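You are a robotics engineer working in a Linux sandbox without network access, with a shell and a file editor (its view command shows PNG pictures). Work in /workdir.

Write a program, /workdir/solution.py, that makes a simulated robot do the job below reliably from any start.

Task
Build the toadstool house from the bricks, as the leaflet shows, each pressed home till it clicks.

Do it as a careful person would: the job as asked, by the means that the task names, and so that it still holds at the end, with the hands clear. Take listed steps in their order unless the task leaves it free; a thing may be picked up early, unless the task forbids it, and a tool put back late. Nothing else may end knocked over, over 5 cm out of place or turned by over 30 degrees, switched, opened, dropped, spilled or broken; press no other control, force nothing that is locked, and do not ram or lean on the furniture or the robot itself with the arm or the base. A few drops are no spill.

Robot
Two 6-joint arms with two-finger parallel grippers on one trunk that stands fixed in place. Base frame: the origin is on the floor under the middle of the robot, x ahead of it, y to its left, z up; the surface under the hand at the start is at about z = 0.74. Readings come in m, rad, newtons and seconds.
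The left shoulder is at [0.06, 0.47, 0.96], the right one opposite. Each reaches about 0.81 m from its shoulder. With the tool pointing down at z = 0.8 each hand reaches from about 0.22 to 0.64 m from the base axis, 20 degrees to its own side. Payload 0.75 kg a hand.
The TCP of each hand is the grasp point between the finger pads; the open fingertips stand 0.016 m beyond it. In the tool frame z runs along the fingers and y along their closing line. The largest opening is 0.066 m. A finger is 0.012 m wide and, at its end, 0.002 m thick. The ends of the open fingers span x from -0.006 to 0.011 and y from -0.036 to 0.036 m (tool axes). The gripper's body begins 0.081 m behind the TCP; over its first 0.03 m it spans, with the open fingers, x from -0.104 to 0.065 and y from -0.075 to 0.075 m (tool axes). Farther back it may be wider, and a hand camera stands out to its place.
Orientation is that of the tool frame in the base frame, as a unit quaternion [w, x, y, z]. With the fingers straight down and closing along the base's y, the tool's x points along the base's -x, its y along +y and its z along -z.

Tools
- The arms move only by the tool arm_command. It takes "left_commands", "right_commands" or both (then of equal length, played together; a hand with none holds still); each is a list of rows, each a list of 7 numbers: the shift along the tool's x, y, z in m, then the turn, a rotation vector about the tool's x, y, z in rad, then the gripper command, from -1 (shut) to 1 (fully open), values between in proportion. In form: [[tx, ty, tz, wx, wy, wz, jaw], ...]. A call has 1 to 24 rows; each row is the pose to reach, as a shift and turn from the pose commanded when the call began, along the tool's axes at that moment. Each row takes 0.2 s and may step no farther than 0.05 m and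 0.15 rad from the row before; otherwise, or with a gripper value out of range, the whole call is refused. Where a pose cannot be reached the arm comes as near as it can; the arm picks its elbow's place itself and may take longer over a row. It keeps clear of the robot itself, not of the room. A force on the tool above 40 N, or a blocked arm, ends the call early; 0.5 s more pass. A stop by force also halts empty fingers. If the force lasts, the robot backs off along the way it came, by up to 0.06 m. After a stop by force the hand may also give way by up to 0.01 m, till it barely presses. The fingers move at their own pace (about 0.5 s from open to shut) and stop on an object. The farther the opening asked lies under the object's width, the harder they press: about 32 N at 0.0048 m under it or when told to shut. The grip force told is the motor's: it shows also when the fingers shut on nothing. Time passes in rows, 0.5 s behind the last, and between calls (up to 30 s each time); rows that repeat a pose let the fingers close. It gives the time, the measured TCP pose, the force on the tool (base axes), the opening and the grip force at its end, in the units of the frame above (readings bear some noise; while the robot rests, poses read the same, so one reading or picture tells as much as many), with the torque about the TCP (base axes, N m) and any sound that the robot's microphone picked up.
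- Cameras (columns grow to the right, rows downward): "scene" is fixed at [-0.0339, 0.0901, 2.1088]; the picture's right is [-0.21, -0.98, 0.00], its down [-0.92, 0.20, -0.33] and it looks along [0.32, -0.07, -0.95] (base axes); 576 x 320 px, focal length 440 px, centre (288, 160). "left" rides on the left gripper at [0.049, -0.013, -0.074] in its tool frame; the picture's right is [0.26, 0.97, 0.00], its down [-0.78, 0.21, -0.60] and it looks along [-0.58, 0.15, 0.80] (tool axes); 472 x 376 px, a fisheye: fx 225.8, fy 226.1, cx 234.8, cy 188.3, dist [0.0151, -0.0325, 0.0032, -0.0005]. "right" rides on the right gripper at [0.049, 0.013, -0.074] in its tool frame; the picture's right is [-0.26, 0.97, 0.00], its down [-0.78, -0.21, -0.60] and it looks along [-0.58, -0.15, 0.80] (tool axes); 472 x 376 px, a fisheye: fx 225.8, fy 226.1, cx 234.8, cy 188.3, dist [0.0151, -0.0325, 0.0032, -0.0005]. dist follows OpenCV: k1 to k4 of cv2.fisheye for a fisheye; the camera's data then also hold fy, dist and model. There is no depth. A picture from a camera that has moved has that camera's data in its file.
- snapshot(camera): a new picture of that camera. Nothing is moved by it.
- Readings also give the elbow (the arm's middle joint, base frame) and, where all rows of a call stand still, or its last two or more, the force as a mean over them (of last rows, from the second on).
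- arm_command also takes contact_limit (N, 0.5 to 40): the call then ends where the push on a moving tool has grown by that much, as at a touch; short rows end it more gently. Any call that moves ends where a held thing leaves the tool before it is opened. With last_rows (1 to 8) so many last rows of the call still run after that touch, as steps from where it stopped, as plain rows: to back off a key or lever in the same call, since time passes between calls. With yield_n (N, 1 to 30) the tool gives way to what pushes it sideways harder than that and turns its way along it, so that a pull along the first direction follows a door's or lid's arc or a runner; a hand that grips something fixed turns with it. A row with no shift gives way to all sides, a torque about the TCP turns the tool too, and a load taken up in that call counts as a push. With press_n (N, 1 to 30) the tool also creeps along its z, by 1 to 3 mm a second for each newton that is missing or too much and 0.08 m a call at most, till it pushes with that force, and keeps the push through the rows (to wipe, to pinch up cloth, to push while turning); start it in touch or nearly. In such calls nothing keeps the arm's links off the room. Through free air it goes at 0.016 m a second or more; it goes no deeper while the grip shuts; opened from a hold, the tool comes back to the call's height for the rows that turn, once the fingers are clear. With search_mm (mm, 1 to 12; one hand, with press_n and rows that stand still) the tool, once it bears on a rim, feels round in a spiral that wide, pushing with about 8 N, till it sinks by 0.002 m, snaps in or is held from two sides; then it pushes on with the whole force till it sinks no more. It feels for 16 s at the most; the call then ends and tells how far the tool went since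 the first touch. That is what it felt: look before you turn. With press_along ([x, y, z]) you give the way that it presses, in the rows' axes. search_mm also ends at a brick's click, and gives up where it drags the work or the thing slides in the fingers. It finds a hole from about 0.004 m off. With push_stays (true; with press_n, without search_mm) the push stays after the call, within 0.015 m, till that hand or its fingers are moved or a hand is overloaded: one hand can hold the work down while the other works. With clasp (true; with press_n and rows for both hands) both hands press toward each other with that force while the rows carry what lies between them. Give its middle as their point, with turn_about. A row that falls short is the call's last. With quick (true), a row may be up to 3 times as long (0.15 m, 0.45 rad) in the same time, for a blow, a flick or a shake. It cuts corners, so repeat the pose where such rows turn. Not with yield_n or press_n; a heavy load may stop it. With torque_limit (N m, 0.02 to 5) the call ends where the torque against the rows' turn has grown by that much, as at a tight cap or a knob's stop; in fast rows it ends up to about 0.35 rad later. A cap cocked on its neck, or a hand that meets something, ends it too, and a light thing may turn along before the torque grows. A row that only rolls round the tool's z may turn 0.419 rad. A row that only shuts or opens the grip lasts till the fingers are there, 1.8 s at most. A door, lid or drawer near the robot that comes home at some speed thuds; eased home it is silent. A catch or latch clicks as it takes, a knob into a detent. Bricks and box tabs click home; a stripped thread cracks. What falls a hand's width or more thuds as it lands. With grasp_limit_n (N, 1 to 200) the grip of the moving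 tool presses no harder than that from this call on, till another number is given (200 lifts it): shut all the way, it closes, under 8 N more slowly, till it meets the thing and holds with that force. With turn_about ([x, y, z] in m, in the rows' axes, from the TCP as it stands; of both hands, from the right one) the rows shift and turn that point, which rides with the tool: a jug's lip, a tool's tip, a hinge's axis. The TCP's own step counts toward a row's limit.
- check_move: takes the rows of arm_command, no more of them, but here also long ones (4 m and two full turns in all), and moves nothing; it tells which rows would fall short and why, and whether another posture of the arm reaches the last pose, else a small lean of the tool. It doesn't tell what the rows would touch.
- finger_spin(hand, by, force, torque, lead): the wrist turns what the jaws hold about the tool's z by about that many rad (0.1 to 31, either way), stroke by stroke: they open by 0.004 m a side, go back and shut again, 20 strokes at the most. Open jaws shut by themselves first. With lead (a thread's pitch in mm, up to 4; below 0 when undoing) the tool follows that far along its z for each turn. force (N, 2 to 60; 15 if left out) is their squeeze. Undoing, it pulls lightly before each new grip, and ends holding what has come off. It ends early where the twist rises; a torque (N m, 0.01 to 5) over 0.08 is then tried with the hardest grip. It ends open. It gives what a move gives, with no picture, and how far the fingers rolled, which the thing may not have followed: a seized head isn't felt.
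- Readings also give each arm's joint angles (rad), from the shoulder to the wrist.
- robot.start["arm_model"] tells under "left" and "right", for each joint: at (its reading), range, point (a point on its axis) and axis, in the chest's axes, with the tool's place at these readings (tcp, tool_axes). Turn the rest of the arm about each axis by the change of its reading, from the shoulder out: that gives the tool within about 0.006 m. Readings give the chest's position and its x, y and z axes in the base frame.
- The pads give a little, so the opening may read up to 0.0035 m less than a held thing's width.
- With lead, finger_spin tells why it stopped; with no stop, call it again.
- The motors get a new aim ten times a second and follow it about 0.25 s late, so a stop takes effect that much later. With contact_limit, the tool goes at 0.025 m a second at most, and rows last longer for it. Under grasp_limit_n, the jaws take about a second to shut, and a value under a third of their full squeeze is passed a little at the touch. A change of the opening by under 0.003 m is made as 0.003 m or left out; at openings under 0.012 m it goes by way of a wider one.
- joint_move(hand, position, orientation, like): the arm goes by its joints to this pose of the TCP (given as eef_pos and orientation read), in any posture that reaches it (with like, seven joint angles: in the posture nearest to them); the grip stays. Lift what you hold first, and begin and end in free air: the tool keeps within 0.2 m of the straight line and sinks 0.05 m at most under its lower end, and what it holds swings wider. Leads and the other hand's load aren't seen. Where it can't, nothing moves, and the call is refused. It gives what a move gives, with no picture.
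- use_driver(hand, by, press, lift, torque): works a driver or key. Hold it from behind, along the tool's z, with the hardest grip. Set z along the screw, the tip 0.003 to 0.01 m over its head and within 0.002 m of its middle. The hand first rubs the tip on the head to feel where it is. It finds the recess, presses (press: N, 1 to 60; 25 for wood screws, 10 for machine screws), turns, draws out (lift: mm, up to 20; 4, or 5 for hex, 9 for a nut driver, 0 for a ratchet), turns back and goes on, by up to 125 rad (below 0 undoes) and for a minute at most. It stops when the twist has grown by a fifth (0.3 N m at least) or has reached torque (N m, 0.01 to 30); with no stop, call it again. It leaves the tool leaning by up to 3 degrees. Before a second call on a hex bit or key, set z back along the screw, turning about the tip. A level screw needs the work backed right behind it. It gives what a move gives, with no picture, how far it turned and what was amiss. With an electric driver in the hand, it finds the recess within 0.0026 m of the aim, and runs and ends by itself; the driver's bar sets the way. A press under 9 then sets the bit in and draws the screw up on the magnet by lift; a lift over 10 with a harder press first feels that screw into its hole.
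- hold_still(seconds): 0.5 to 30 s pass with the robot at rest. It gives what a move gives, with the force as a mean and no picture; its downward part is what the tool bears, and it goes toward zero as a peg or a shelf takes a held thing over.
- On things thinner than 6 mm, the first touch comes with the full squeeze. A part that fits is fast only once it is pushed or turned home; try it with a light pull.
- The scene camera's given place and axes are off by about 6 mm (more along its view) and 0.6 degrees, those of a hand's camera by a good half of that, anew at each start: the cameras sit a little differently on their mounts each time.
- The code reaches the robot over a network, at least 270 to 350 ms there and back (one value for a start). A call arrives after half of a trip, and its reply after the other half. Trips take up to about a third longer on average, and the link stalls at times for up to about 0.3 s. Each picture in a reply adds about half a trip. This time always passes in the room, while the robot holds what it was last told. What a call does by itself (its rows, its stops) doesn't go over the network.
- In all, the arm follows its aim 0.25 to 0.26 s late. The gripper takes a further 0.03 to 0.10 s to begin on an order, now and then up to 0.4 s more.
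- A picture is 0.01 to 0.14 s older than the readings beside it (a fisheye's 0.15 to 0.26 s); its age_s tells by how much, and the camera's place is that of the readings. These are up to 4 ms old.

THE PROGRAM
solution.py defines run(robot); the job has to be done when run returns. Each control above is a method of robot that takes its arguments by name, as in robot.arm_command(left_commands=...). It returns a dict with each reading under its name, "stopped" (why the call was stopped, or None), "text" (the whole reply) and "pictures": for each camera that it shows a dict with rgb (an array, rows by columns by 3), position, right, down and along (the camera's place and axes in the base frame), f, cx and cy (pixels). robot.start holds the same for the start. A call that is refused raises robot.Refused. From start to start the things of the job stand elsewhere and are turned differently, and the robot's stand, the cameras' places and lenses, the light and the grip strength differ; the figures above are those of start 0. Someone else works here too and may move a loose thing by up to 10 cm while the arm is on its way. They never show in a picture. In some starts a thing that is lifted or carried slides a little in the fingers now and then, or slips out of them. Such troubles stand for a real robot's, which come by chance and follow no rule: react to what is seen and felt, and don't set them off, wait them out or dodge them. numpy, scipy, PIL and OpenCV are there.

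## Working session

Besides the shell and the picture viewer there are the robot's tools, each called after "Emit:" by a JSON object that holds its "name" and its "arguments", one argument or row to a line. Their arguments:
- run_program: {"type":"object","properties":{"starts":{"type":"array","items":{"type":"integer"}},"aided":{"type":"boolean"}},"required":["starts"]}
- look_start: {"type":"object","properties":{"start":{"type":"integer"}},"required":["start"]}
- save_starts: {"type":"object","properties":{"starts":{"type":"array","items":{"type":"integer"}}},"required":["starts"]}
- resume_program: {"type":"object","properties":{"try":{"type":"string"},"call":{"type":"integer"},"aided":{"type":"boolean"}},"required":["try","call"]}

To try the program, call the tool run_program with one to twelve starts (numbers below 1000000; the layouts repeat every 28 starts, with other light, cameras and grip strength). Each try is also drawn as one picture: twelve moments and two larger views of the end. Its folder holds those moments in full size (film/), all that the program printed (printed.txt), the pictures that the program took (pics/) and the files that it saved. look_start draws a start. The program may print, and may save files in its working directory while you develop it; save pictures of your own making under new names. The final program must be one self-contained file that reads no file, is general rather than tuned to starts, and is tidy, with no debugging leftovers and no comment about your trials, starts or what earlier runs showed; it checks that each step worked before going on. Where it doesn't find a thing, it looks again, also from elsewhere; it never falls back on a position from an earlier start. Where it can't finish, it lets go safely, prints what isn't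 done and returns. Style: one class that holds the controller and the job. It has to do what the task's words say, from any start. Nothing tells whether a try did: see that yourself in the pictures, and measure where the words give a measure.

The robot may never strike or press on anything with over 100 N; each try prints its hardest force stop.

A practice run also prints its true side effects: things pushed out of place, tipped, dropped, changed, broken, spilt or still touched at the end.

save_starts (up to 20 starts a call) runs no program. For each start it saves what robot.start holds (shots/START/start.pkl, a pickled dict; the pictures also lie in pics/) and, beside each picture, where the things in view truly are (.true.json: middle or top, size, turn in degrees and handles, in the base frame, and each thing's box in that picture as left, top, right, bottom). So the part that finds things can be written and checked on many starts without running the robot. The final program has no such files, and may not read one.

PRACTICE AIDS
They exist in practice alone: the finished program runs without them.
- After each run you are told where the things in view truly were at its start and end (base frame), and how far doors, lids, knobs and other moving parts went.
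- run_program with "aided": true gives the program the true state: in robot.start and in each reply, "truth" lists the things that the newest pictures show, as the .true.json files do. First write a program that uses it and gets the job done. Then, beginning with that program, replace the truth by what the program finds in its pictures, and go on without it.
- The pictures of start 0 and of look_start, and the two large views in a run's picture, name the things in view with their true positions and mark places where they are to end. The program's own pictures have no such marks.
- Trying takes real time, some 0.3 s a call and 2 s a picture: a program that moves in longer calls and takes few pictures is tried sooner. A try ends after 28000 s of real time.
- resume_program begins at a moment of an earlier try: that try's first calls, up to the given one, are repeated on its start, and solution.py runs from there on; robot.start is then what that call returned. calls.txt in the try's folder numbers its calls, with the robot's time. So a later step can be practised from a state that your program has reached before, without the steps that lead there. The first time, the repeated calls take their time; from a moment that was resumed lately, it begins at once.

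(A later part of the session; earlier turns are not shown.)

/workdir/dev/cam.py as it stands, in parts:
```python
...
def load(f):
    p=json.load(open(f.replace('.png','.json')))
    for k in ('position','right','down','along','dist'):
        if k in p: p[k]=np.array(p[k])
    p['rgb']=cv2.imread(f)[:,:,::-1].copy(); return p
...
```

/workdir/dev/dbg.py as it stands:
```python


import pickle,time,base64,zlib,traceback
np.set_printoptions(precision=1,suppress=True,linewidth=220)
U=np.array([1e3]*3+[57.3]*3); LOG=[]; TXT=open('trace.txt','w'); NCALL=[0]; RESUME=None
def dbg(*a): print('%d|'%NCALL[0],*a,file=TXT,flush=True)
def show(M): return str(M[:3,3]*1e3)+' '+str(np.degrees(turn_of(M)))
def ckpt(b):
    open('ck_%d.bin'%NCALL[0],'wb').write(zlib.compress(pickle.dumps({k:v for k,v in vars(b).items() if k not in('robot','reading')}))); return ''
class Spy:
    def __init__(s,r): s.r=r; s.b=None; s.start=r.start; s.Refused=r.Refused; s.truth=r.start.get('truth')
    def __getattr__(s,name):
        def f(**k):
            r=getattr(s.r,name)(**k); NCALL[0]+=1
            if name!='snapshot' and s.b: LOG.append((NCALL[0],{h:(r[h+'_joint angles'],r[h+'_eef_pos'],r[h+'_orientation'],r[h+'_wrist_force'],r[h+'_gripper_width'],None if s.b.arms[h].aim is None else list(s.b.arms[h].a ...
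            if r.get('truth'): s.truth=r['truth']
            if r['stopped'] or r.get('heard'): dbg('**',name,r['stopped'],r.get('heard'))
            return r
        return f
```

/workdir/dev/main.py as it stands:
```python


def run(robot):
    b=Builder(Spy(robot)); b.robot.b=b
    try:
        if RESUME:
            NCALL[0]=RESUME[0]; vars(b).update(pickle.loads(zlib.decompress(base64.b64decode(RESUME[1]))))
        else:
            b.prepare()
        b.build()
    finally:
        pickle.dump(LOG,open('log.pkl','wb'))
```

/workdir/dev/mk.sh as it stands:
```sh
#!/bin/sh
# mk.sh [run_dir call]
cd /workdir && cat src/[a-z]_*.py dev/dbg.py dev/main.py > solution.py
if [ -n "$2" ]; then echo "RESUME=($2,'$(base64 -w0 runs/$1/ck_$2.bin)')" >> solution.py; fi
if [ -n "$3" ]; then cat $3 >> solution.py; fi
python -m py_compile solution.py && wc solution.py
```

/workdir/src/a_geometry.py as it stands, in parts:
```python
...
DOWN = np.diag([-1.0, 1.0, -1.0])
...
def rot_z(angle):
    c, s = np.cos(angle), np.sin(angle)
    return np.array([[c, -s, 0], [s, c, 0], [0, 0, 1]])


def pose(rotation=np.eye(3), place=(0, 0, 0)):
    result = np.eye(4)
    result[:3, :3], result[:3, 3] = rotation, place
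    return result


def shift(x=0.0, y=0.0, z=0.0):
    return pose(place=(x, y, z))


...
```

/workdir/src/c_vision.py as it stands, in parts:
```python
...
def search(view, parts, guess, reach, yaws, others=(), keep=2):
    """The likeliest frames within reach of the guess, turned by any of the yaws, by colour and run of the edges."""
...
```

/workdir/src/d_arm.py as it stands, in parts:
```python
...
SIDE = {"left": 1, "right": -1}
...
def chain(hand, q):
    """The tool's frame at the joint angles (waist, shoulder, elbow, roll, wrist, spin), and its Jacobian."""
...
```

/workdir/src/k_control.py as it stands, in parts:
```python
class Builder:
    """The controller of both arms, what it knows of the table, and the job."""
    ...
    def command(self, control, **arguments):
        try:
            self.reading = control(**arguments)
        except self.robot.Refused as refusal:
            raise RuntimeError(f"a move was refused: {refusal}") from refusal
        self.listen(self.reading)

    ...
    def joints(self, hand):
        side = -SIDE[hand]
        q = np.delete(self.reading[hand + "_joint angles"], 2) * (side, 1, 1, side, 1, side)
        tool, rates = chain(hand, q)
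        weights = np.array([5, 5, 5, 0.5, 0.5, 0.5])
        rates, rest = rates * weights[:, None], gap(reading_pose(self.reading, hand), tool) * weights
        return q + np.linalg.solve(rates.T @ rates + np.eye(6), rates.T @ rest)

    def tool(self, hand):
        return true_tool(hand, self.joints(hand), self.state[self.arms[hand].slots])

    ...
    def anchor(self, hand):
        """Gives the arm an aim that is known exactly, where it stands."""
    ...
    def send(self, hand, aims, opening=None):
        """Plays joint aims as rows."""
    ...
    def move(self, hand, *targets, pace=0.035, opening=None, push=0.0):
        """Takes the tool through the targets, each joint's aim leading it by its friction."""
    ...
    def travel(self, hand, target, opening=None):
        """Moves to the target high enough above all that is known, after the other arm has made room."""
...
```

```bash
cd /workdir; cat > /tmp/x.py <<'E'
def settle(b,hand,held,goal,tolerance=0):
    arm=b.arms[hand]; q0=b.joints(hand)
    def pr(tag): print(tag,'q',(b.joints(hand)-q0)*1e3,'aim',(arm.aim-q0)*1e3,'aim-q',(arm.aim-b.joints(hand))*1e3,b.reading['time_s'])
    print(q0*57.3); pr('start')
    b.send(hand,[arm.aim]*3); pr('same')
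    for d in ([0,0,0,10,0,0],[0,0,0,10,0,-10],[0,0,0,-10,0,0],[0,0,0,-10,0,10],[0,0,0,0,0,0]):
        b.send(hand,[arm.aim+np.array(d)/1e3]); pr(d)
    b.anchor(hand); pr('anchor')
    b.send(hand,[arm.aim]*3); pr('same')
    for d in ([0,0,0,10,0,0],[0,0,0,10,0,-10],[0,0,0,-10,0,0],[0,0,0,-10,0,10],[0,0,0,0,0,0],[0,0,0,3,0,0],[0,0,0,3,0,0],[0,0,0,3,0,0],[0,0,0,3,0,0],[0,0,0,-3,0,0],[0,0,0,-3,0,0],[0,0,0,-3,0,0],[0,0,0,-3,0,0],[0,0,0,0,0,5],[0,0,0,0,0,5],[0,0,0,0,0,5],[0,0,0,0,0,-5],[0,0,0,0,0,-5],[0,0,0,0,0,-5],[0,0,0,0,0,-5]):
        b.send(hand,[arm.aim+np.array(d)/1e3]); pr(d)
    raise SystemExit
Builder.settle=settle
_run=run
def run(robot):
    try: _run(robot)
    except SystemExit: pass
E
dev/mk.sh 017_start4 540 /tmp/x.py
```

```text
  1771  11315 262274 solution.py
```

Emit:
{"name": "resume_program", "arguments": {
  "try": "017_start4",
  "call": 540
}}

```text
start 4: the program ran to its end; ended at 1002 s after 38 calls; force stops 0; side effects: toadstool is still touched; picture: runs/023_start4/film.png
truly, at the start (base frame, m): green base plate middle [0.529, 0.091, 0.745], turned -85.0 degrees; white two-by-two brick middle [0.383, 0.013, 0.752], turned -136.0 degrees; white two-by-two brick middle [0.623, 0.094, 0.752], turned -107.0 degrees; yellow two-by-two brick middle [0.329, 0.11, 0.752], turned -173.0 degrees; yellow two-by-two brick middle [0.533, 0.318, 0.752], turned 142.0 degrees; white two-by-six arch brick middle [0.554, -0.047, 0.752], turned 15.0 degrees; red two-by-four brick middle [0.513, 0.557, 0.752], turned 90.0 degrees; red two-by-four brick middle [0.421, 0.121, 0.752], turned 128.0 degrees; white two-by-two brick middle [0.391, -0.099, 0.752], turned 16.0 degrees; red two-by-two brick middle [0.345, 0.329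, 0.752], turned -30.0 degrees; red two-by-two sloped brick middle [0.499, 0.475, 0.752], turned -18.0 degrees; red two-by-two sloped brick middle [0.445, -0.144, 0.752], turned 105.0 degrees; red two-by-two brick middle [0.445, 0.318, 0.752], turned 105.0 degrees; red two-by-two sloped brick middle [0.378, -0.159, 0.752], turned 105.0 degrees; white two-by-two sloped brick middle [0.51, 0.419, 0.752], turned 114.0 degrees; red two-by-four building plate middle [0.488, 0.242, 0.745], turned -50.0 degrees
truly, at the end (base frame, m): green base plate middle [0.414, 0.132, 0.745], turned -103.0 degrees; white two-by-two brick middle [0.437, 0.16, 0.758], turned -13.0 degrees; white two-by-two brick middle [0.423, 0.097, 0.758], turned 167.0 degrees; yellow two-by-two brick middle [0.423, 0.097, 0.777], turned 77.0 degrees; white two-by-six arch brick middle [0.43, 0.128, 0.797], turned 77.0 degrees; red two-by-four brick middle [0.422, 0.097, 0.816], turned -103.0 degrees; red two-by-four brick middle [0.437, 0.16, 0.816], turned -103.0 degrees; white two-by-two brick middle [0.433, 0.144, 0.835], turned 167.0 degrees; red two-by-two brick middle [0.429, 0.129, 0.854], turned -103.0 degrees; red two-by-two sloped brick middle [0.44, 0.175, 0.835], turned 77.0 degrees; red two-by-two sloped brick middle [0.436, 0.16, 0.854], turned 77.0 degrees; red two-by-two brick middle [0.426, 0.113, 0.835], turned -13.0 degrees; red two-by-two sloped brick middle [0.418, 0.082, 0.835], turned -103.0 degrees; white two-by-two sloped brick middle [0.422, 0.097, 0.854], turned -103.0 degrees; red two-by-four building plate middle [0.429, 0.129, 0.867], turned -103.0 degrees; orange round brick middle [0.394, 0.186, 0.758], turned -103.0 degrees
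.6  -3.   -7.2] 983.0
[0, 0, 0, -10, 0, 10] q [-2.7  5.  -3.6 -1.4  8.4  0.5] aim [ -3.1 -17.2  -7.5   5.5   5.1  -7.3] aim-q [ -0.4 -22.3  -3.9   6.9  -3.3  -7.8] 984.1
[0, 0, 0, 0, 0, 0] q [-2.6  5.  -3.8 -1.3  8.4  0.5] aim [ -3.1 -17.2  -7.5   5.5   5.1  -7.3] aim-q [ -0.5 -22.2  -3.7   6.9  -3.3  -7.8] 985.1
[0, 0, 0, 3, 0, 0] q [-2.1  4.8 -4.1 -1.8  7.8  0.2] aim [ -3.1 -17.2  -7.5   8.5   5.1  -7.3] aim-q [ -1.  -22.1  -3.5  10.4  -2.7  -7.5] 986.2
[0, 0, 0, 3, 0, 0] q [-1.5  5.  -4.5 -2.8  8.3  4.2] aim [ -3.1 -17.2  -7.5  11.5   5.1  -7.3] aim-q [ -1.6 -22.2  -3.   14.4  -3.2 -11.5] 987.3
[0, 0, 0, 3, 0, 0] q [-1.5  4.8 -4.  12.   7.8 -3.1] aim [ -3.1 -17.2  -7.5  14.5   5.1  -7.3] aim-q [ -1.6 -22.1  -3.5   2.6  -2.7  -4.2] 988.4
[0, 0, 0, 3, 0, 0] q [-1.6  4.8 -3.9 11.9  7.9 -3.1] aim [ -3.1 -17.2  -7.5  17.5   5.1  -7.3] aim-q [ -1.5 -22.   -3.6   5.6  -2.8  -4.2] 989.6
[0, 0, 0, -3, 0, 0] q [-1.6  4.6 -3.5 12.1  6.8 -2.9] aim [ -3.1 -17.2  -7.5  14.5   5.1  -7.3] aim-q [ -1.5 -21.9  -4.    2.5  -1.7  -4.4] 990.7
[0, 0, 0, -3, 0, 0] q [-1.7  4.1 -3.3 11.9  7.1 -5.1] aim [ -3.1 -17.2  -7.5  11.5   5.1  -7.3] aim-q [ -1.4 -21.3  -4.2  -0.3  -2.   -2.2] 991.8
[0, 0, 0, -3, 0, 0] q [-1.7  4.1 -3.3 11.9  7.1 -5.1] aim [ -3.1 -17.2  -7.5   8.5   5.1  -7.3] aim-q [ -1.4 -21.3  -4.2  -3.3  -2.   -2.2] 992.8
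[0, 0, 0, -3, 0, 0] q [-2.1  4.  -3.7 -1.9  7.5  4.2] aim [ -3.1 -17.2  -7.5   5.5   5.1  -7.3] aim-q [ -1.  -21.2  -3.8   7.5  -2.5 -11.5] 993.9
[0, 0, 0, 0, 0, 5] q [-2.   3.8 -3.6 -1.9  6.8  4.2] aim [ -3.1 -17.2  -7.5   5.5   5.1  -2.3] aim-q [ -1.1 -21.   -3.9   7.5  -1.7  -6.5] 995.0
[0, 0, 0, 0, 0, 5] q [-1.7  3.8 -3.7 -2.7  2.8  6.2] aim [ -3.1 -17.2  -7.5   5.5   5.1   2.7] aim-q [ -1.4 -21.   -3.8   8.2   2.3  -3.5] 996.0
[0, 0, 0, 0, 0, 5] q [-1.7  3.8 -3.7 -2.7  2.8  6.2] aim [ -3.1 -17.2  -7.5   5.5   5.1   7.7] aim-q [ -1.4 -21.   -3.8   8.2   2.3   1.5] 997.1
[0, 0, 0, 0, 0, -5] q [-1.7  3.8 -3.7 -2.7  2.8  6.2] aim [ -3.1 -17.2  -7.5   5.5   5.1   2.7] aim-q [ -1.4 -21.   -3.8   8.2   2.3  -3.5] 998.2
[0, 0, 0, 0, 0, -5] q [-1.6  3.6 -3.6 -1.9  2.9  6.1] aim [ -3.1 -17.2  -7.5   5.5   5.1  -2.3] aim-q [ -1.5 -20.9  -4.    7.4   2.2  -8.4] 999.3
[0, 0, 0, 0, 0, -5] q [-1.6  3.7 -3.3 -1.9  2.9  6.1] aim [ -3.1 -17.2  -7.5   5.5   5.1  -7.3] aim-q [ -1.5 -20.9  -4.2   7.5   2.2 -13.4] 1000.4
[0, 0, 0, 0, 0, -5] q [-1.4  3.6 -3.4 -2.3  2.9 -1.1] aim [ -3.1 -17.2  -7.5   5.5   5.1 -12.3] aim-q [ -1.7 -20.8  -4.1   7.8   2.2 -11.2] 1001.5
```

```bash
cd /workdir; cat runs/023_start4/printed.txt | head -14
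```

```text
[-59.2  34.6 101.4  45.9  31.9 -78.3]
start q [0. 0. 0. 0. 0. 0.] aim [-2.9 -3.1 -6.8  5.1  1.9 -4.1] aim-q [-2.9 -3.1 -6.8  5.1  1.9 -4.1] 968.3
same q [-0.4  1.3 -0.3  0.3 -0.5 -0.7] aim [-2.9 -3.1 -6.8  5.1  1.9 -4.1] aim-q [-2.5 -4.4 -6.5  4.8  2.4 -3.4] 971.7
[0, 0, 0, 10, 0, 0] q [-0.4  2.  -1.3  1.9  0.1 -0.9] aim [-2.9 -3.1 -6.8 15.1  1.9 -4.1] aim-q [-2.5 -5.1 -5.5 13.2  1.9 -3.3] 972.8
[0, 0, 0, 10, 0, -10] q [ -0.3   2.9  -1.4  23.2  -0.6 -11.7] aim [ -2.9  -3.1  -6.8  25.1   1.9 -14.1] aim-q [-2.6 -6.  -5.4  1.9  2.5 -2.5] 973.9
[0, 0, 0, -10, 0, 0] q [ -2.2   3.2  -1.2  15.9   3.1 -11.8] aim [ -2.9  -3.1  -6.8  15.1   1.9 -14.1] aim-q [-0.7 -6.3 -5.5 -0.9 -1.2 -2.3] 975.0
[0, 0, 0, -10, 0, 10] q [-3.1  5.2 -1.9  7.1  4.8 -7.8] aim [-2.9 -3.1 -6.8  5.1  1.9 -4.1] aim-q [ 0.2 -8.3 -4.8 -2.  -2.9  3.7] 976.1
[0, 0, 0, 0, 0, 0] q [-2.9  5.7 -3.3  5.3  5.1 -6.6] aim [-2.9 -3.1 -6.8  5.1  1.9 -4.1] aim-q [ 0.  -8.8 -3.5 -0.2 -3.2  2.5] 977.1
anchor q [-3.   5.9 -3.5  3.9  6.9 -3.1] aim [ -3.1 -17.2  -7.5   5.5   5.1  -7.3] aim-q [ -0.1 -23.2  -4.1   1.6  -1.8  -4.2] 978.2
same q [-3.1  5.8 -3.6  3.9  6.9 -3.1] aim [ -3.1 -17.2  -7.5   5.5   5.1  -7.3] aim-q [ -0.  -23.1  -4.    1.6  -1.8  -4.2] 979.8
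[0, 0, 0, 10, 0, 0] q [-2.6  5.8 -3.3 14.   5.1 -5.1] aim [ -3.1 -17.2  -7.5  15.5   5.1  -7.3] aim-q [ -0.5 -23.   -4.2   1.6   0.   -2.2] 980.9
[0, 0, 0, 10, 0, -10] q [-2.7  5.8 -3.3 16.3  5.1 -7.9] aim [ -3.1 -17.2  -7.5  25.5   5.1 -17.3] aim-q [ -0.4 -23.   -4.2   9.3  -0.   -9.4] 982.0
[0, 0, 0, -10, 0, 0] q [ -2.7   5.7  -3.5  14.    8.1 -10.1] aim [ -3.1 -17.2  -7.5  15.5   5.1 -17.3] aim-q [ -0.4 -22.9  -4.    1.6  -3.   -7.2] 983.0
[0, 0, 0, -10, 0, 10] q [-2.7  5.  -3.6 -1.4  8.4  0.5] aim [ -3.1 -17.2  -7.5   5.5   5.1  -7.3] aim-q [ -0.4 -22.3  -3.9   6.9  -3.3  -7.8] 984.1
```

```bash
cd /workdir; cat > /tmp/x.py <<'E'
def jm(b,hand,q):
    side=-SIDE[hand]; tool=chain(hand,q)[0]
    b.command(b.robot.joint_move,hand=hand,position=tool[:3,3].tolist(),orientation=np.roll(Rotation.from_matrix(tool[:3,:3]).as_quat(),1).tolist(),like=np.insert(q*(side,1,1,side,1,side),2,0).tolist()); b.arms[hand].aim=q
def series(b,hand,tag):
    arm=b.arms[hand]; b.anchor(hand); a0=arm.aim.copy(); q0=b.joints(hand); print(tag,q0*57.3); OUT=[]
    for method in ('plain','w2-8','w2-4x2','w3','joint'):
        rng=np.random.default_rng(1); R=[]; d=np.zeros(3); t0=b.reading['time_s']
        for k in range(16):
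            d=0.6*d+rng.normal(0,0.005,3); aim=a0+np.r_[0,0,0,d]; w=np.eye(6)
            if method=='plain': b.send(hand,[aim])
            if method=='w2-8': b.send(hand,[aim-0.008*w[1],aim])
            if method=='w2-4x2': b.send(hand,[aim-0.005*w[1],aim+0.005*w[1],aim])
            if method=='w3': b.send(hand,[aim+0.008*w[1]-0.003*w[2],aim])
            if method=='joint': jm(b,hand,aim)
            R.append(np.r_[aim-a0,b.joints(hand)-q0]*1e3)
        R=np.array(R); E=R[:,:6]-R[:,6:]; OUT.append(R)
        print(method,'mean',E.mean(0),'sd',E.std(0),'t',round((b.reading['time_s']-t0)/16,2))
    pickle.dump(OUT,open(tag+'.pkl','wb'))
def settle(b,hand,held,goal,tolerance=0):
    b.move(hand,shift(z=0.02)@b.tool(hand))
    series(b,hand,'rolled')
    b.travel(hand,pose(rot_z(-1.0)@DOWN,(0.36,0.13,0.93)))
    series(b,hand,'upright')
    raise SystemExit
Builder.settle=settle
_run=run
def run(robot):
    try: _run(robot)
    except SystemExit: pass
E
dev/mk.sh 017_start4 540 /tmp/x.py
```

```text
  1783  11344 262823 solution.py
```

Emit:
{"name": "resume_program", "arguments": {
  "try": "017_start4",
  "call": 540
}}

```text
start 4: the program ran to its end; ended at 1182 s after 175 calls; force stops 0; side effects: toadstool is still touched; picture: runs/024_start4/film.png
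truly, at the start (base frame, m): green base plate middle [0.529, 0.091, 0.745], turned -85.0 degrees; white two-by-two brick middle [0.383, 0.013, 0.752], turned -136.0 degrees; white two-by-two brick middle [0.623, 0.094, 0.752], turned -107.0 degrees; yellow two-by-two brick middle [0.329, 0.11, 0.752], turned -173.0 degrees; yellow two-by-two brick middle [0.533, 0.318, 0.752], turned 142.0 degrees; white two-by-six arch brick middle [0.554, -0.047, 0.752], turned 15.0 degrees; red two-by-four brick middle [0.513, 0.557, 0.752], turned 90.0 degrees; red two-by-four brick middle [0.421, 0.121, 0.752], turned 128.0 degrees; white two-by-two brick middle [0.391, -0.099, 0.752], turned 16.0 degrees; red two-by-two brick middle [0.345, 0.329, 0.752], turned -30.0 degrees; red two-by-two sloped brick middle [0.499, 0.475, 0.752], turned -18.0 degrees; red two-by-two sloped brick middle [0.445, -0.144, 0.752], turned 105.0 degrees; red two-by-two brick middle [0.445, 0.318, 0.752], turned 105.0 degrees; red two-by-two sloped brick middle [0.378, -0.159, 0.752], turned 105.0 degrees; white two-by-two sloped brick middle [0.51, 0.419, 0.752], turned 114.0 degrees; red two-by-four building plate middle [0.488, 0.242, 0.745], turned -50.0 degrees
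truly, at the end (base frame, m): green base plate middle [0.414, 0.132, 0.745], turned -103.0 degrees; white two-by-two brick middle [0.437, 0.16, 0.758], turned -13.0 degrees; white two-by-two brick middle [0.423, 0.097, 0.758], turned 167.0 degrees; yellow two-by-two brick middle [0.423, 0.097, 0.777], turned 77.0 degrees; white two-by-six arch brick middle [0.43, 0.128, 0.797], turned 77.0 degrees; red two-by-four brick middle [0.422, 0.097, 0.816], turned -103.0 degrees; red two-by-four brick middle [0.437, 0.16, 0.816], turned -103.0 degrees; white two-by-two brick middle [0.433, 0.144, 0.835], turned 167.0 degrees; red two-by-two brick middle [0.429, 0.129, 0.854], turned -103.0 degrees; red two-by-two sloped brick middle [0.44, 0.175, 0.835], turned 77.0 degrees; red two-by-two sloped brick middle [0.436, 0.16, 0.854], turned 77.0 degrees; red two-by-two brick middle [0.426, 0.113, 0.835], turned -13.0 degrees; red two-by-two sloped brick middle [0.418, 0.082, 0.835], turned -103.0 degrees; white two-by-two sloped brick middle [0.422, 0.097, 0.854], turned -103.0 degrees; red two-by-four building plate middle [0.429, 0.129, 0.867], turned -103.0 degrees; orange round brick middle [0.394, 0.186, 0.758], turned -103.0 degrees
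rolled [-59.6  32.2 101.2  43.2  34.8 -75.3]
plain mean [-0.1  0.1  0.4 -1.9  0.4  0. ] sd [0.3 0.2 0.2 2.9 3.  4.1] t 1.11
w2-8 mean [-1.9  1.   1.3  4.6  4.  -7.3] sd [0.2 0.4 0.4 3.5 2.8 3.1] t 1.31
w2-4x2 mean [-1.1  1.   3.4  4.8  0.3 -6.3] sd [0.3 0.4 1.  3.9 2.7 4.2] t 1.52
w3 mean [-0.9  0.7  4.2  3.   0.1 -3.5] sd [0.3 0.5 0.8 5.1 2.8 5.2] t 1.31
joint mean [-0.9  0.5  1.5 -0.6  0.4  0.3] sd [0.3 0.3 0.8 4.6 3.5 4.9] t 1.09
upright [-49.   21.6  85.3   3.   75.   11.1]
plain mean [ 2.2  1.  -1.8 -2.4 -0.2  1. ] sd [0.8 0.4 0.6 2.8 3.5 2.9] t 1.12
w2-8 mean [ 1.7  2.1 -2.  -1.1  1.   0.3] sd [0.2 0.4 0.6 2.4 2.9 1.8] t 1.32
w2-4x2 mean [ 1.8  2.5 -1.  -1.4  0.  -0.9] sd [0.2 0.2 1.  3.  2.2 2.8] t 1.51
w3 mean [ 1.9  2.7 -0.9 -2.6  1.3  0.3] sd [0.6 0.2 0.5 3.1 2.8 2. ] t 1.29
joint mean [ 2.1  2.4  0.1 -2.7 -2.3  0.4] sd [0.4 0.2 0.5 2.9 3.6 2.6] t 1.09
```

```bash
cd /workdir; python - <<'E'
import pickle,numpy as np
np.set_printoptions(precision=0,suppress=True,linewidth=220,formatter={'float':lambda v:'%4.0f'%v})
for tag in ('rolled','upright'):
    O=pickle.load(open(f'runs/024_start4/{tag}.pkl','rb'))
    for j in (3,4,5):
        print(tag,'q%d'%(j+1),'aim   ',O[0][:,j])
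        for m,R in zip(('plain','w2-8','w2-4x2','w3','joint'),O): print('%16s'%m,R[:,6+j])
E
```

```text
rolled q4 aim    [   2   -5   -6   -2   -5    0   -4   -4  -16  -12    4   12    5    3    2    2]
           plain [  -0   -0   -0   -0   -0   -0   -0    0  -10  -10    3    8    9    3    3    2]
            w2-8 [  -5   -7  -10  -12   -5   -7   -7   -7  -12  -17   -4    7   -4   -5   -0   -2]
          w2-4x2 [   2  -12  -12  -12   -7   -7   -2   -5  -14  -19   -4    3   -4    2   -7   -4]
              w3 [  -9   -5   -4   -5   -5    0    0   -0  -24  -19   -7    5   -4   -2    2    4]
           joint [   5    2    2    2   -7   -9   -9   -9  -10  -10    0   14    7    2    2    2]
rolled q5 aim    [   4    7    7    4    2    1   -1    6   -6   -2   -7   -1   -9  -11  -12   -7]
           plain [   2    3    3    3    3    3    3    3   -1   -2  -10   -3   -3  -14  -14   -7]
            w2-8 [  -3    3    7    5   -3   -4   -3   -1  -12   -7   -9   -7  -11  -11  -15  -15]
          w2-4x2 [   3    4    5    6    1    6   -3    7   -8   -5   -5    2   -4  -13  -14  -10]
              w3 [   4    4    4    4    4   -0   -0    2    2   -2   -8   -3   -9   -9   -9   -9]
           joint [  -4    4    4    5    3    3    2    2   -8   -1   -4   -5   -7   -7   -7   -7]
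rolled q6 aim    [   2    3    4    5    1   -1   -1    5    2    2   -1    3    3   -2   -2   -3]
           plain [   2    2    2    2   -4   -4   -4    3   -2   -4    0    7    7    5    5    3]
            w2-8 [  10    5    8   17    7    8    5    8    5   12    8   12   15    8    3    5]
          w2-4x2 [   3   14   14   17    5    3    0    5    2    8    7   14   10    5   12    2]
              w3 [  14    7    5    7    5   -4   -5    5    8    8    8   14   14    2   -4   -7]
           joint [  -6   -4   -4   -4    0    2    2   10    8    7    2   -0    0    3   -0   -2]
upright q4 aim    [   2   -5   -6   -2   -5    0   -4   -4  -16  -12    4   12    5    3    2    2]
           plain [  -0    1    1    0   -1   -1   -1   -2   -8   -8    4    9    7    6    4    4]
            w2-8 [   4   -5   -7   -5   -5   -0   -3   -3   -8  -10    4    9    7    6    4    4]
          w2-4x2 [   4   -3   -5   -5   -5   -5   -3   -3  -12  -12    2   13   11    9    9    2]
              w3 [   2   -3   -3   -3   -5   -0   -3   -3  -12  -12    6   14   13   11   11    5]
           joint [   2    2    2    2    0   -1   -1   -1  -14  -10    2    9    7    7    5    4]
upright q5 aim    [   4    7    7    4    2    1   -1    6   -6   -2   -7   -1   -9  -11  -12   -7]
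           plain [   0    2    2    3    4    4    4    4   -2   -3   -4   -6   -6   -6   -6   -7]
            w2-8 [  -3    7    9    3   -1   -1    0    3   -2   -2   -6   -5   -5  -15  -15   -6]
          w2-4x2 [   2    9   10    2    2    2    3    6   -5   -2   -4   -3   -9  -14  -15   -9]
              w3 [  -2    6    6    5    5    3    2    3   -8   -8   -9   -7   -8  -12  -12   -8]
           joint [   4    4    4    6    5    5    4    3   -0   -1   -1   -2   -3   -3   -6   -6]
upright q6 aim    [   2    3    4    5    1   -1   -1    5    2    2   -1    3    3   -2   -2   -3]
           plain [  -0    0   -2   -2   -2   -0   -0   -0    0    0   -2    3    3    1    1    0]
            w2-8 [   0    2    1    1    2    1    1    2    1    1    0    3    3   -2   -2   -2]
          w2-4x2 [  -2   -2    5    5    5    5   -2    3    4    4    1    4    3   -0   -2    0]
              w3 [   1    1    1    1    3    1    2    1    1    1   -2    4    4   -2   -2   -2]
           joint [   0    0    0    0    0    1    1    1    4    3    1    1    0    0    0    0]
```

```bash
cd /workdir; for f in runs/01[67]*/trace.txt; do if grep -q pop $f; then echo "== $f: $(tail -1 $(dirname $f)/printed.txt)"; grep -E "STEP|FINAL|\*\*|TRY|press|THUMB|LIFT|AGAIN|MISHAP" $f | grep -B5 -A4 pop | cut -c1-110; grep FINAL $f; fi; done
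```

```text
== runs/016_start11/trace.txt: The house is built.
383| press 13 [  5.3 -12.1  43.8  -5.8   1.8   0.6] [9.7, -4.9, 19.7]
384| press 19 [  4.3 -11.4  43.5  -7.1   2.8   1.6] [6.5, -1.9, 23.1]
391| TRY 7 [ 5.  -0.7 30.6 -1.7  4.6  4.5] [-0.9, 1.1, 8.8]
392| ** arm_command None click
392| press 13 [ 0.4  4.4  1.7 -1.   9.5  5.9] [5.3, -0.6, 14.7]
393| ** arm_command None pop, click
397| STEP 9 red 2x2 677.9 
418| TRY 7 [-0.8  5.4 22.1 -1.9  1.4  0.3] [-8.4, 6.3, 7.4]
419| press 13 [ 2.1  2.4 -7.5 -4.1 -0.9  1.2] [4.8, -1.8, 16.2]
420| ** arm_command None click
625| FINAL True  None
== runs/016_start21/trace.txt: The house is built.
594| press 13 [-4.3 -4.  -9.   0.8  3.8  0.8] [6.2, -4.4, 18.3]
599| STEP 12 red 2x2 984.3 
630| TRY 7 [0.1 3.5 9.5 3.9 4.8 0.6] [-10.7, 8.2, 5.6]
631| ** arm_command None click
631| press 13 [-1.  -0.8 -3.9  6.2  6.   1.2] [11.4, -6.4, 19.2]
633| ** arm_command None pop
636| STEP 13 red slope 1043.2 
659| MISHAP the house isn't where it was 
659| STEP 13 red slope 1093.7 
746| ** arm_command None click
749| ** arm_command None pop
749| TRY 7 [ 6.2 -1.2 35.7 -3.3 -1.   1. ] [7.1, -3.1, 15.6]
750| ** arm_command None click
750| press 13 [ 6.4  1.6 36.1 -2.6 -0.8  1.1] [-8.6, 5.3, 14.5]
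751| press 19 [ 5.1  4.5 34.4 -3.3 -1.   1.4] [-0.4, 0.0, 21.1]
874| FINAL True  None
== runs/016_start26/trace.txt: Not built in: red 2x2, red slope, red slope, red 2x2, red slope, white slope, red flat, orange round, blue round
409| press 13 [-11.   47.2 181.4  32.   38.4   0.1] [-3.6, 3.8, 5.8]
410| press 19 [-12.5  44.3 182.2  32.9  38.7   0. ] [5.8, -5.5, 16.8]
422| TRY 7 [  1.8  12.1 178.   28.5  37.5  -1.4] [-6.0, 6.1, 9.1]
423| press 13 [  1.5  11.5 178.   28.3  37.6  -1.6] [0.7, -1.5, 9.6]
424| press 19 [  5.    1.8 168.7  28.5  37.6  -2.9] [8.6, -10.1, 16.7]
425| ** arm_command None pop, pop
426| ** arm_command None click
435| TRY 7 [-12.1  50.7 182.6  47.6  72.8  -1.8] [-2.1, 2.1, 11.2]
436| press 13 [-11.3  46.7 182.4  46.6  72.3  -2.8] [3.5, -4.0, 9.9]
437| press 19 [ -8.8  44.1 177.8  48.6  73.   -3. ] [10.0, -11.7, 16.2]
514| FINAL True  None
== runs/017_start24/trace.txt: The house is built.
300| press 25 [ -6.5  -3.7 -13.7  -1.7   7.9  -5.7] [6.3, -8.0, 29.1]
305| STEP 8 white 2x2 567.3 clicks 7 
333| TRY 7 [-3.2 -2.8 38.9  3.2  0.3  1.4] [-10.0, 5.5, 8.4]
334| ** arm_command None click
334| press 13 [-1.8  2.4 -1.8  6.2 -2.2 -0.4] [-1.8, -0.8, 12.9]
335| ** arm_command None pop, click
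339| STEP 9 red 2x2 638.2 clicks 8 
352| TRY 7 [ 0.1 -1.6 26.8 -3.4  0.1 -1.8] [-3.2, 2.9, 6.1]
353| ** arm_command None click
353| press 13 [-1.7 -7.8 -5.8 -6.7  0.8 -3. ] [0.3, -1.8, 12.7]
578| FINAL True 17 
== runs/017_start26/trace.txt: The house is built.
517| press 13 [ 3.2  4.7 -7.2 -1.9 -1.4  0.1] [8.1, -6.9, 21.5]
523| STEP 14 white slope 951.3 clicks 13 
535| TRY 7 [-2.1  1.2 31.7 -1.3 -0.4  4.2] [-2.2, 2.1, 7.4]
536| ** arm_command None click
536| press 13 [-1.8 -1.2  0.9 -1.  -1.1  3.9] [4.6, -6.4, 18.0]
538| ** arm_command None pop
546| THUMB white slope [-5.   0.  23.4] 0.0 0.0135
547| TRY 7 [ 3.  -5.8  6.7 -3.  -0.4  0.2] [-1.7, 1.7, 7.3]
548| ** arm_command None click
548| press 13 [ 6.7  2.1  1.8 -1.1 -0.2 -0.1] [0.7, -1.5, 15.0]
628| FINAL True 17 
== runs/017_start4/trace.txt: The house is built.
644| TRY 7 [ -5.5 -17.2  27.1  -7.9   7.7  -3.9] [-4.8, 7.1, 10.7]
645| press 13 [ -6.9 -55.3  -9.1 -20.   -2.   15.4] [3.7, -2.9, 14.4]
646| press 19 [ -4.  -54.2 -10.6 -19.4  -4.4  16.2] [0.3, 1.8, 25.3]
647| press 24 [ -5.1 -57.7 -18.8 -22.8 -10.7  23.2] [4.7, -1.5, 25.2]
649| MISHAP the brick isn't seen in the fingers 
650| ** arm_command None pop
671| TRY 7 [ 0.7 -5.4 36.3 -7.1  9.1  0.8] [-4.1, 3.9, 10.7]
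672| press 13 [  0.1 -32.3  10.  -18.5  -0.3  16.9] [3.5, -1.6, 16.3]
673| press 19 [  0.4 -34.9   9.3 -18.2  -4.7  23.9] [3.5, -0.6, 24.7]
674| press 25 [ -0.8 -46.1   2.  -23.   -7.9  28.3] [6.3, -0.5, 26.9]
716| FINAL True 16 
== runs/017_start6/trace.txt: The house is built.
536| press 13 [-3.9 12.9 41.9  3.9  1.1 -1.1] [4.6, -5.3, 22.2]
537| press 19 [-4.1 13.9 42.3  5.4  0.4 -1.2] [3.5, -3.5, 26.6]
552| TRY 7 [ 4.7 15.4 32.6  4.9 -3.1  4.2] [0.1, 0.4, 10.1]
553| ** arm_command None click
553| press 13 [ 3.  12.6  3.8  4.9 -1.6  3.4] [4.3, -3.9, 15.1]
555| ** arm_command None pop
568| THUMB white slope [-5.   0.  23.4] 0.0 0.0135
569| TRY 7 [-4.6  6.7  0.7  4.6 -2.9 -0.9] [-3.3, 3.5, 4.9]
570| press 13 [-6.3 11.3 -1.3  5.7 -2.4 -0.5] [5.1, -5.6, 22.3]
571| ** arm_command None click
667| FINAL True 17 
== runs/017_start9/trace.txt: The house is built.
564| press 19 [ 0.2  3.2 35.9  6.8  5.2  0.8] [3.8, -3.0, 19.9]
572| TRY 7 [-2.   7.8 32.   9.6  6.4  1.8] [-1.4, 0.9, 9.1]
573| press 13 [-0.1  5.2 27.4  8.7  7.5  0.7] [7.4, -6.6, 18.5]
574| ** arm_command None click
574| press 19 [ -1.  -11.6  -3.9   6.5   7.6   0.8] [7.6, -8.2, 22.7]
575| ** arm_command None pop, pop
586| THUMB red flat [ 2.1 -2.1 10.6] -0.79 0.0201
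587| TRY 7 [-1.5 -3.1 -6.1 -4.6  0.3 -0.8] [-6.1, 6.8, 2.8]
588| press 13 [-2.8  0.7 -9.1 -4.4  0.4 -0.8] [6.0, -6.6, 18.3]
589| press 19 [ -3.1  -2.  -10.   -4.1   1.7  -1.4] [6.5, -7.8, 24.2]
674| FINAL True 16 
```

```bash
cd /workdir; grep -h gripped runs/01[567]*/trace.txt | awk '{printf "%.0f\n",$3}' | sort -n | uniq -c; for s in 4 9; do n=$(grep -n FINAL runs/017_start$s/trace.txt | cut -d: -f1); tail -n +$n runs/017_start$s/trace.txt | grep -E "THUMB|\*\*"; done; cat dev/ed.py; grep -h "| pick" runs/01[67]*/trace.txt | python -c "
import sys,re,numpy as np
L=[(l.split('|')[0],np.array(re.search(r'\[(.*)\]',l)[1].split(),float)) for l in sys.stdin]
E=np.array([e for _,e in L[1::2]]); print(np.percentile(np.c_[np.hypot(E[:,0],E[:,1]),E[:,2]],[1,5,50,95,98,99],axis=0))"
```

```text
      1 24
      1 25
    323 30
    190 31
722| THUMB red flat [13.9  2.1 10.6] 2.36 0.0201
738| THUMB red flat [-18.1   2.1  10.6] 2.36 0.0201
752| THUMB orange round [-2.1 -2.1 23.4] -2.36 0.0201
754| ** arm_command None click
765| THUMB blue round [-2.1  2.1 23.4] 2.36 0.0201
680| THUMB red flat [18.1  2.1 10.6] 0.79 0.0201
683| ** arm_command None click
692| THUMB red flat [-13.9   2.1  10.6] 0.79 0.0201
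705| THUMB orange round [-2.1 -2.1 23.4] -2.36 0.0201
719| THUMB blue round [-2.1  2.1 23.4] 2.36 0.0201
def sub(f,a,b,n=1):
    f='/workdir/src/'+{'a':'a_geometry','b':'b_shapes','c':'c_vision','d':'d_arm','e':'e_room','f':'f_find','g':'g_plan','k':'k_control','l':'l_job'}[f]+'.py'
    s=open(f).read(); assert s.count(a)>=1,(f,a); assert n==0 or s.count(a)==n,(f,a,s.count(a)); open(f,'w').write(s.replace(a,b))
def cut(f,a,b,new):
    f='/workdir/src/'+{'a':'a_geometry','b':'b_shapes','c':'c_vision','d':'d_arm','e':'e_room','f':'f_find','g':'g_plan','k':'k_control','l':'l_job'}[f]+'.py'
    s=open(f).read(); assert s.count(a)==1,(f,a,s.count(a)); i=s.index(a); j=s.index(b,i+1) if b else len(s); open(f,'w').write(s[:i]+new+s[j:])
[[ 0.1        -4.77      ]
 [ 0.2236068  -2.65      ]
 [ 0.9        -0.6       ]
 [ 2.25166167  1.7       ]
 [ 4.10712014 15.28      ]
 [ 5.69364051 31.58      ]]
```

```bash
cd /workdir; ls; ls src bak dev; wc -l src/*; cp -r src bak/src_017; cat dev/mk.sh; cat dev/ed.py
```

```text
__pycache__
bak
dev
pics
runs
shots
solution.py
src
start0
bak:
src_014
src_015
src_016

dev:
base.py
cal14.pkl
cam.py
cls1.py
col.py
dbg.py
e1.py
e2.py
e3.py
e4.py
ed.py
exp_common.py
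kin.py
kp.py
layouts.pkl
lg.py
lib.py
main.py
mk.sh
mont.py
p1.py
pic.py
proto.py
s1.py
s2.py
s3.py
sync.py
t1.py
t2.py
t3.py
t4.py
t5.py
t6.py
t7.py
t8.py
tr.sh
tries.py
vis.py

src:
a_geometry.py
b_shapes.py
c_vision.py
d_arm.py
e_room.py
f_find.py
g_plan.py
k_control.py
l_job.py
   80 src/a_geometry.py
   81 src/b_shapes.py
  204 src/c_vision.py
  104 src/d_arm.py
   77 src/e_room.py
   71 src/f_find.py
  120 src/g_plan.py
  378 src/k_control.py
  607 src/l_job.py
 1722 total
#!/bin/sh
# mk.sh [run_dir call]
cd /workdir && cat src/[a-z]_*.py dev/dbg.py dev/main.py > solution.py
if [ -n "$2" ]; then echo "RESUME=($2,'$(base64 -w0 runs/$1/ck_$2.bin)')" >> solution.py; fi
if [ -n "$3" ]; then cat $3 >> solution.py; fi
python -m py_compile solution.py && wc solution.py
def sub(f,a,b,n=1):
    f='/workdir/src/'+{'a':'a_geometry','b':'b_shapes','c':'c_vision','d':'d_arm','e':'e_room','f':'f_find','g':'g_plan','k':'k_control','l':'l_job'}[f]+'.py'
    s=open(f).read(); assert s.count(a)>=1,(f,a); assert n==0 or s.count(a)==n,(f,a,s.count(a)); open(f,'w').write(s.replace(a,b))
def cut(f,a,b,new):
    f='/workdir/src/'+{'a':'a_geometry','b':'b_shapes','c':'c_vision','d':'d_arm','e':'e_room','f':'f_find','g':'g_plan','k':'k_control','l':'l_job'}[f]+'.py'
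    s=open(f).read(); assert s.count(a)==1,(f,a,s.count(a)); i=s.index(a); j=s.index(b,i+1) if b else len(s); open(f,'w').write(s[:i]+new+s[j:])
```

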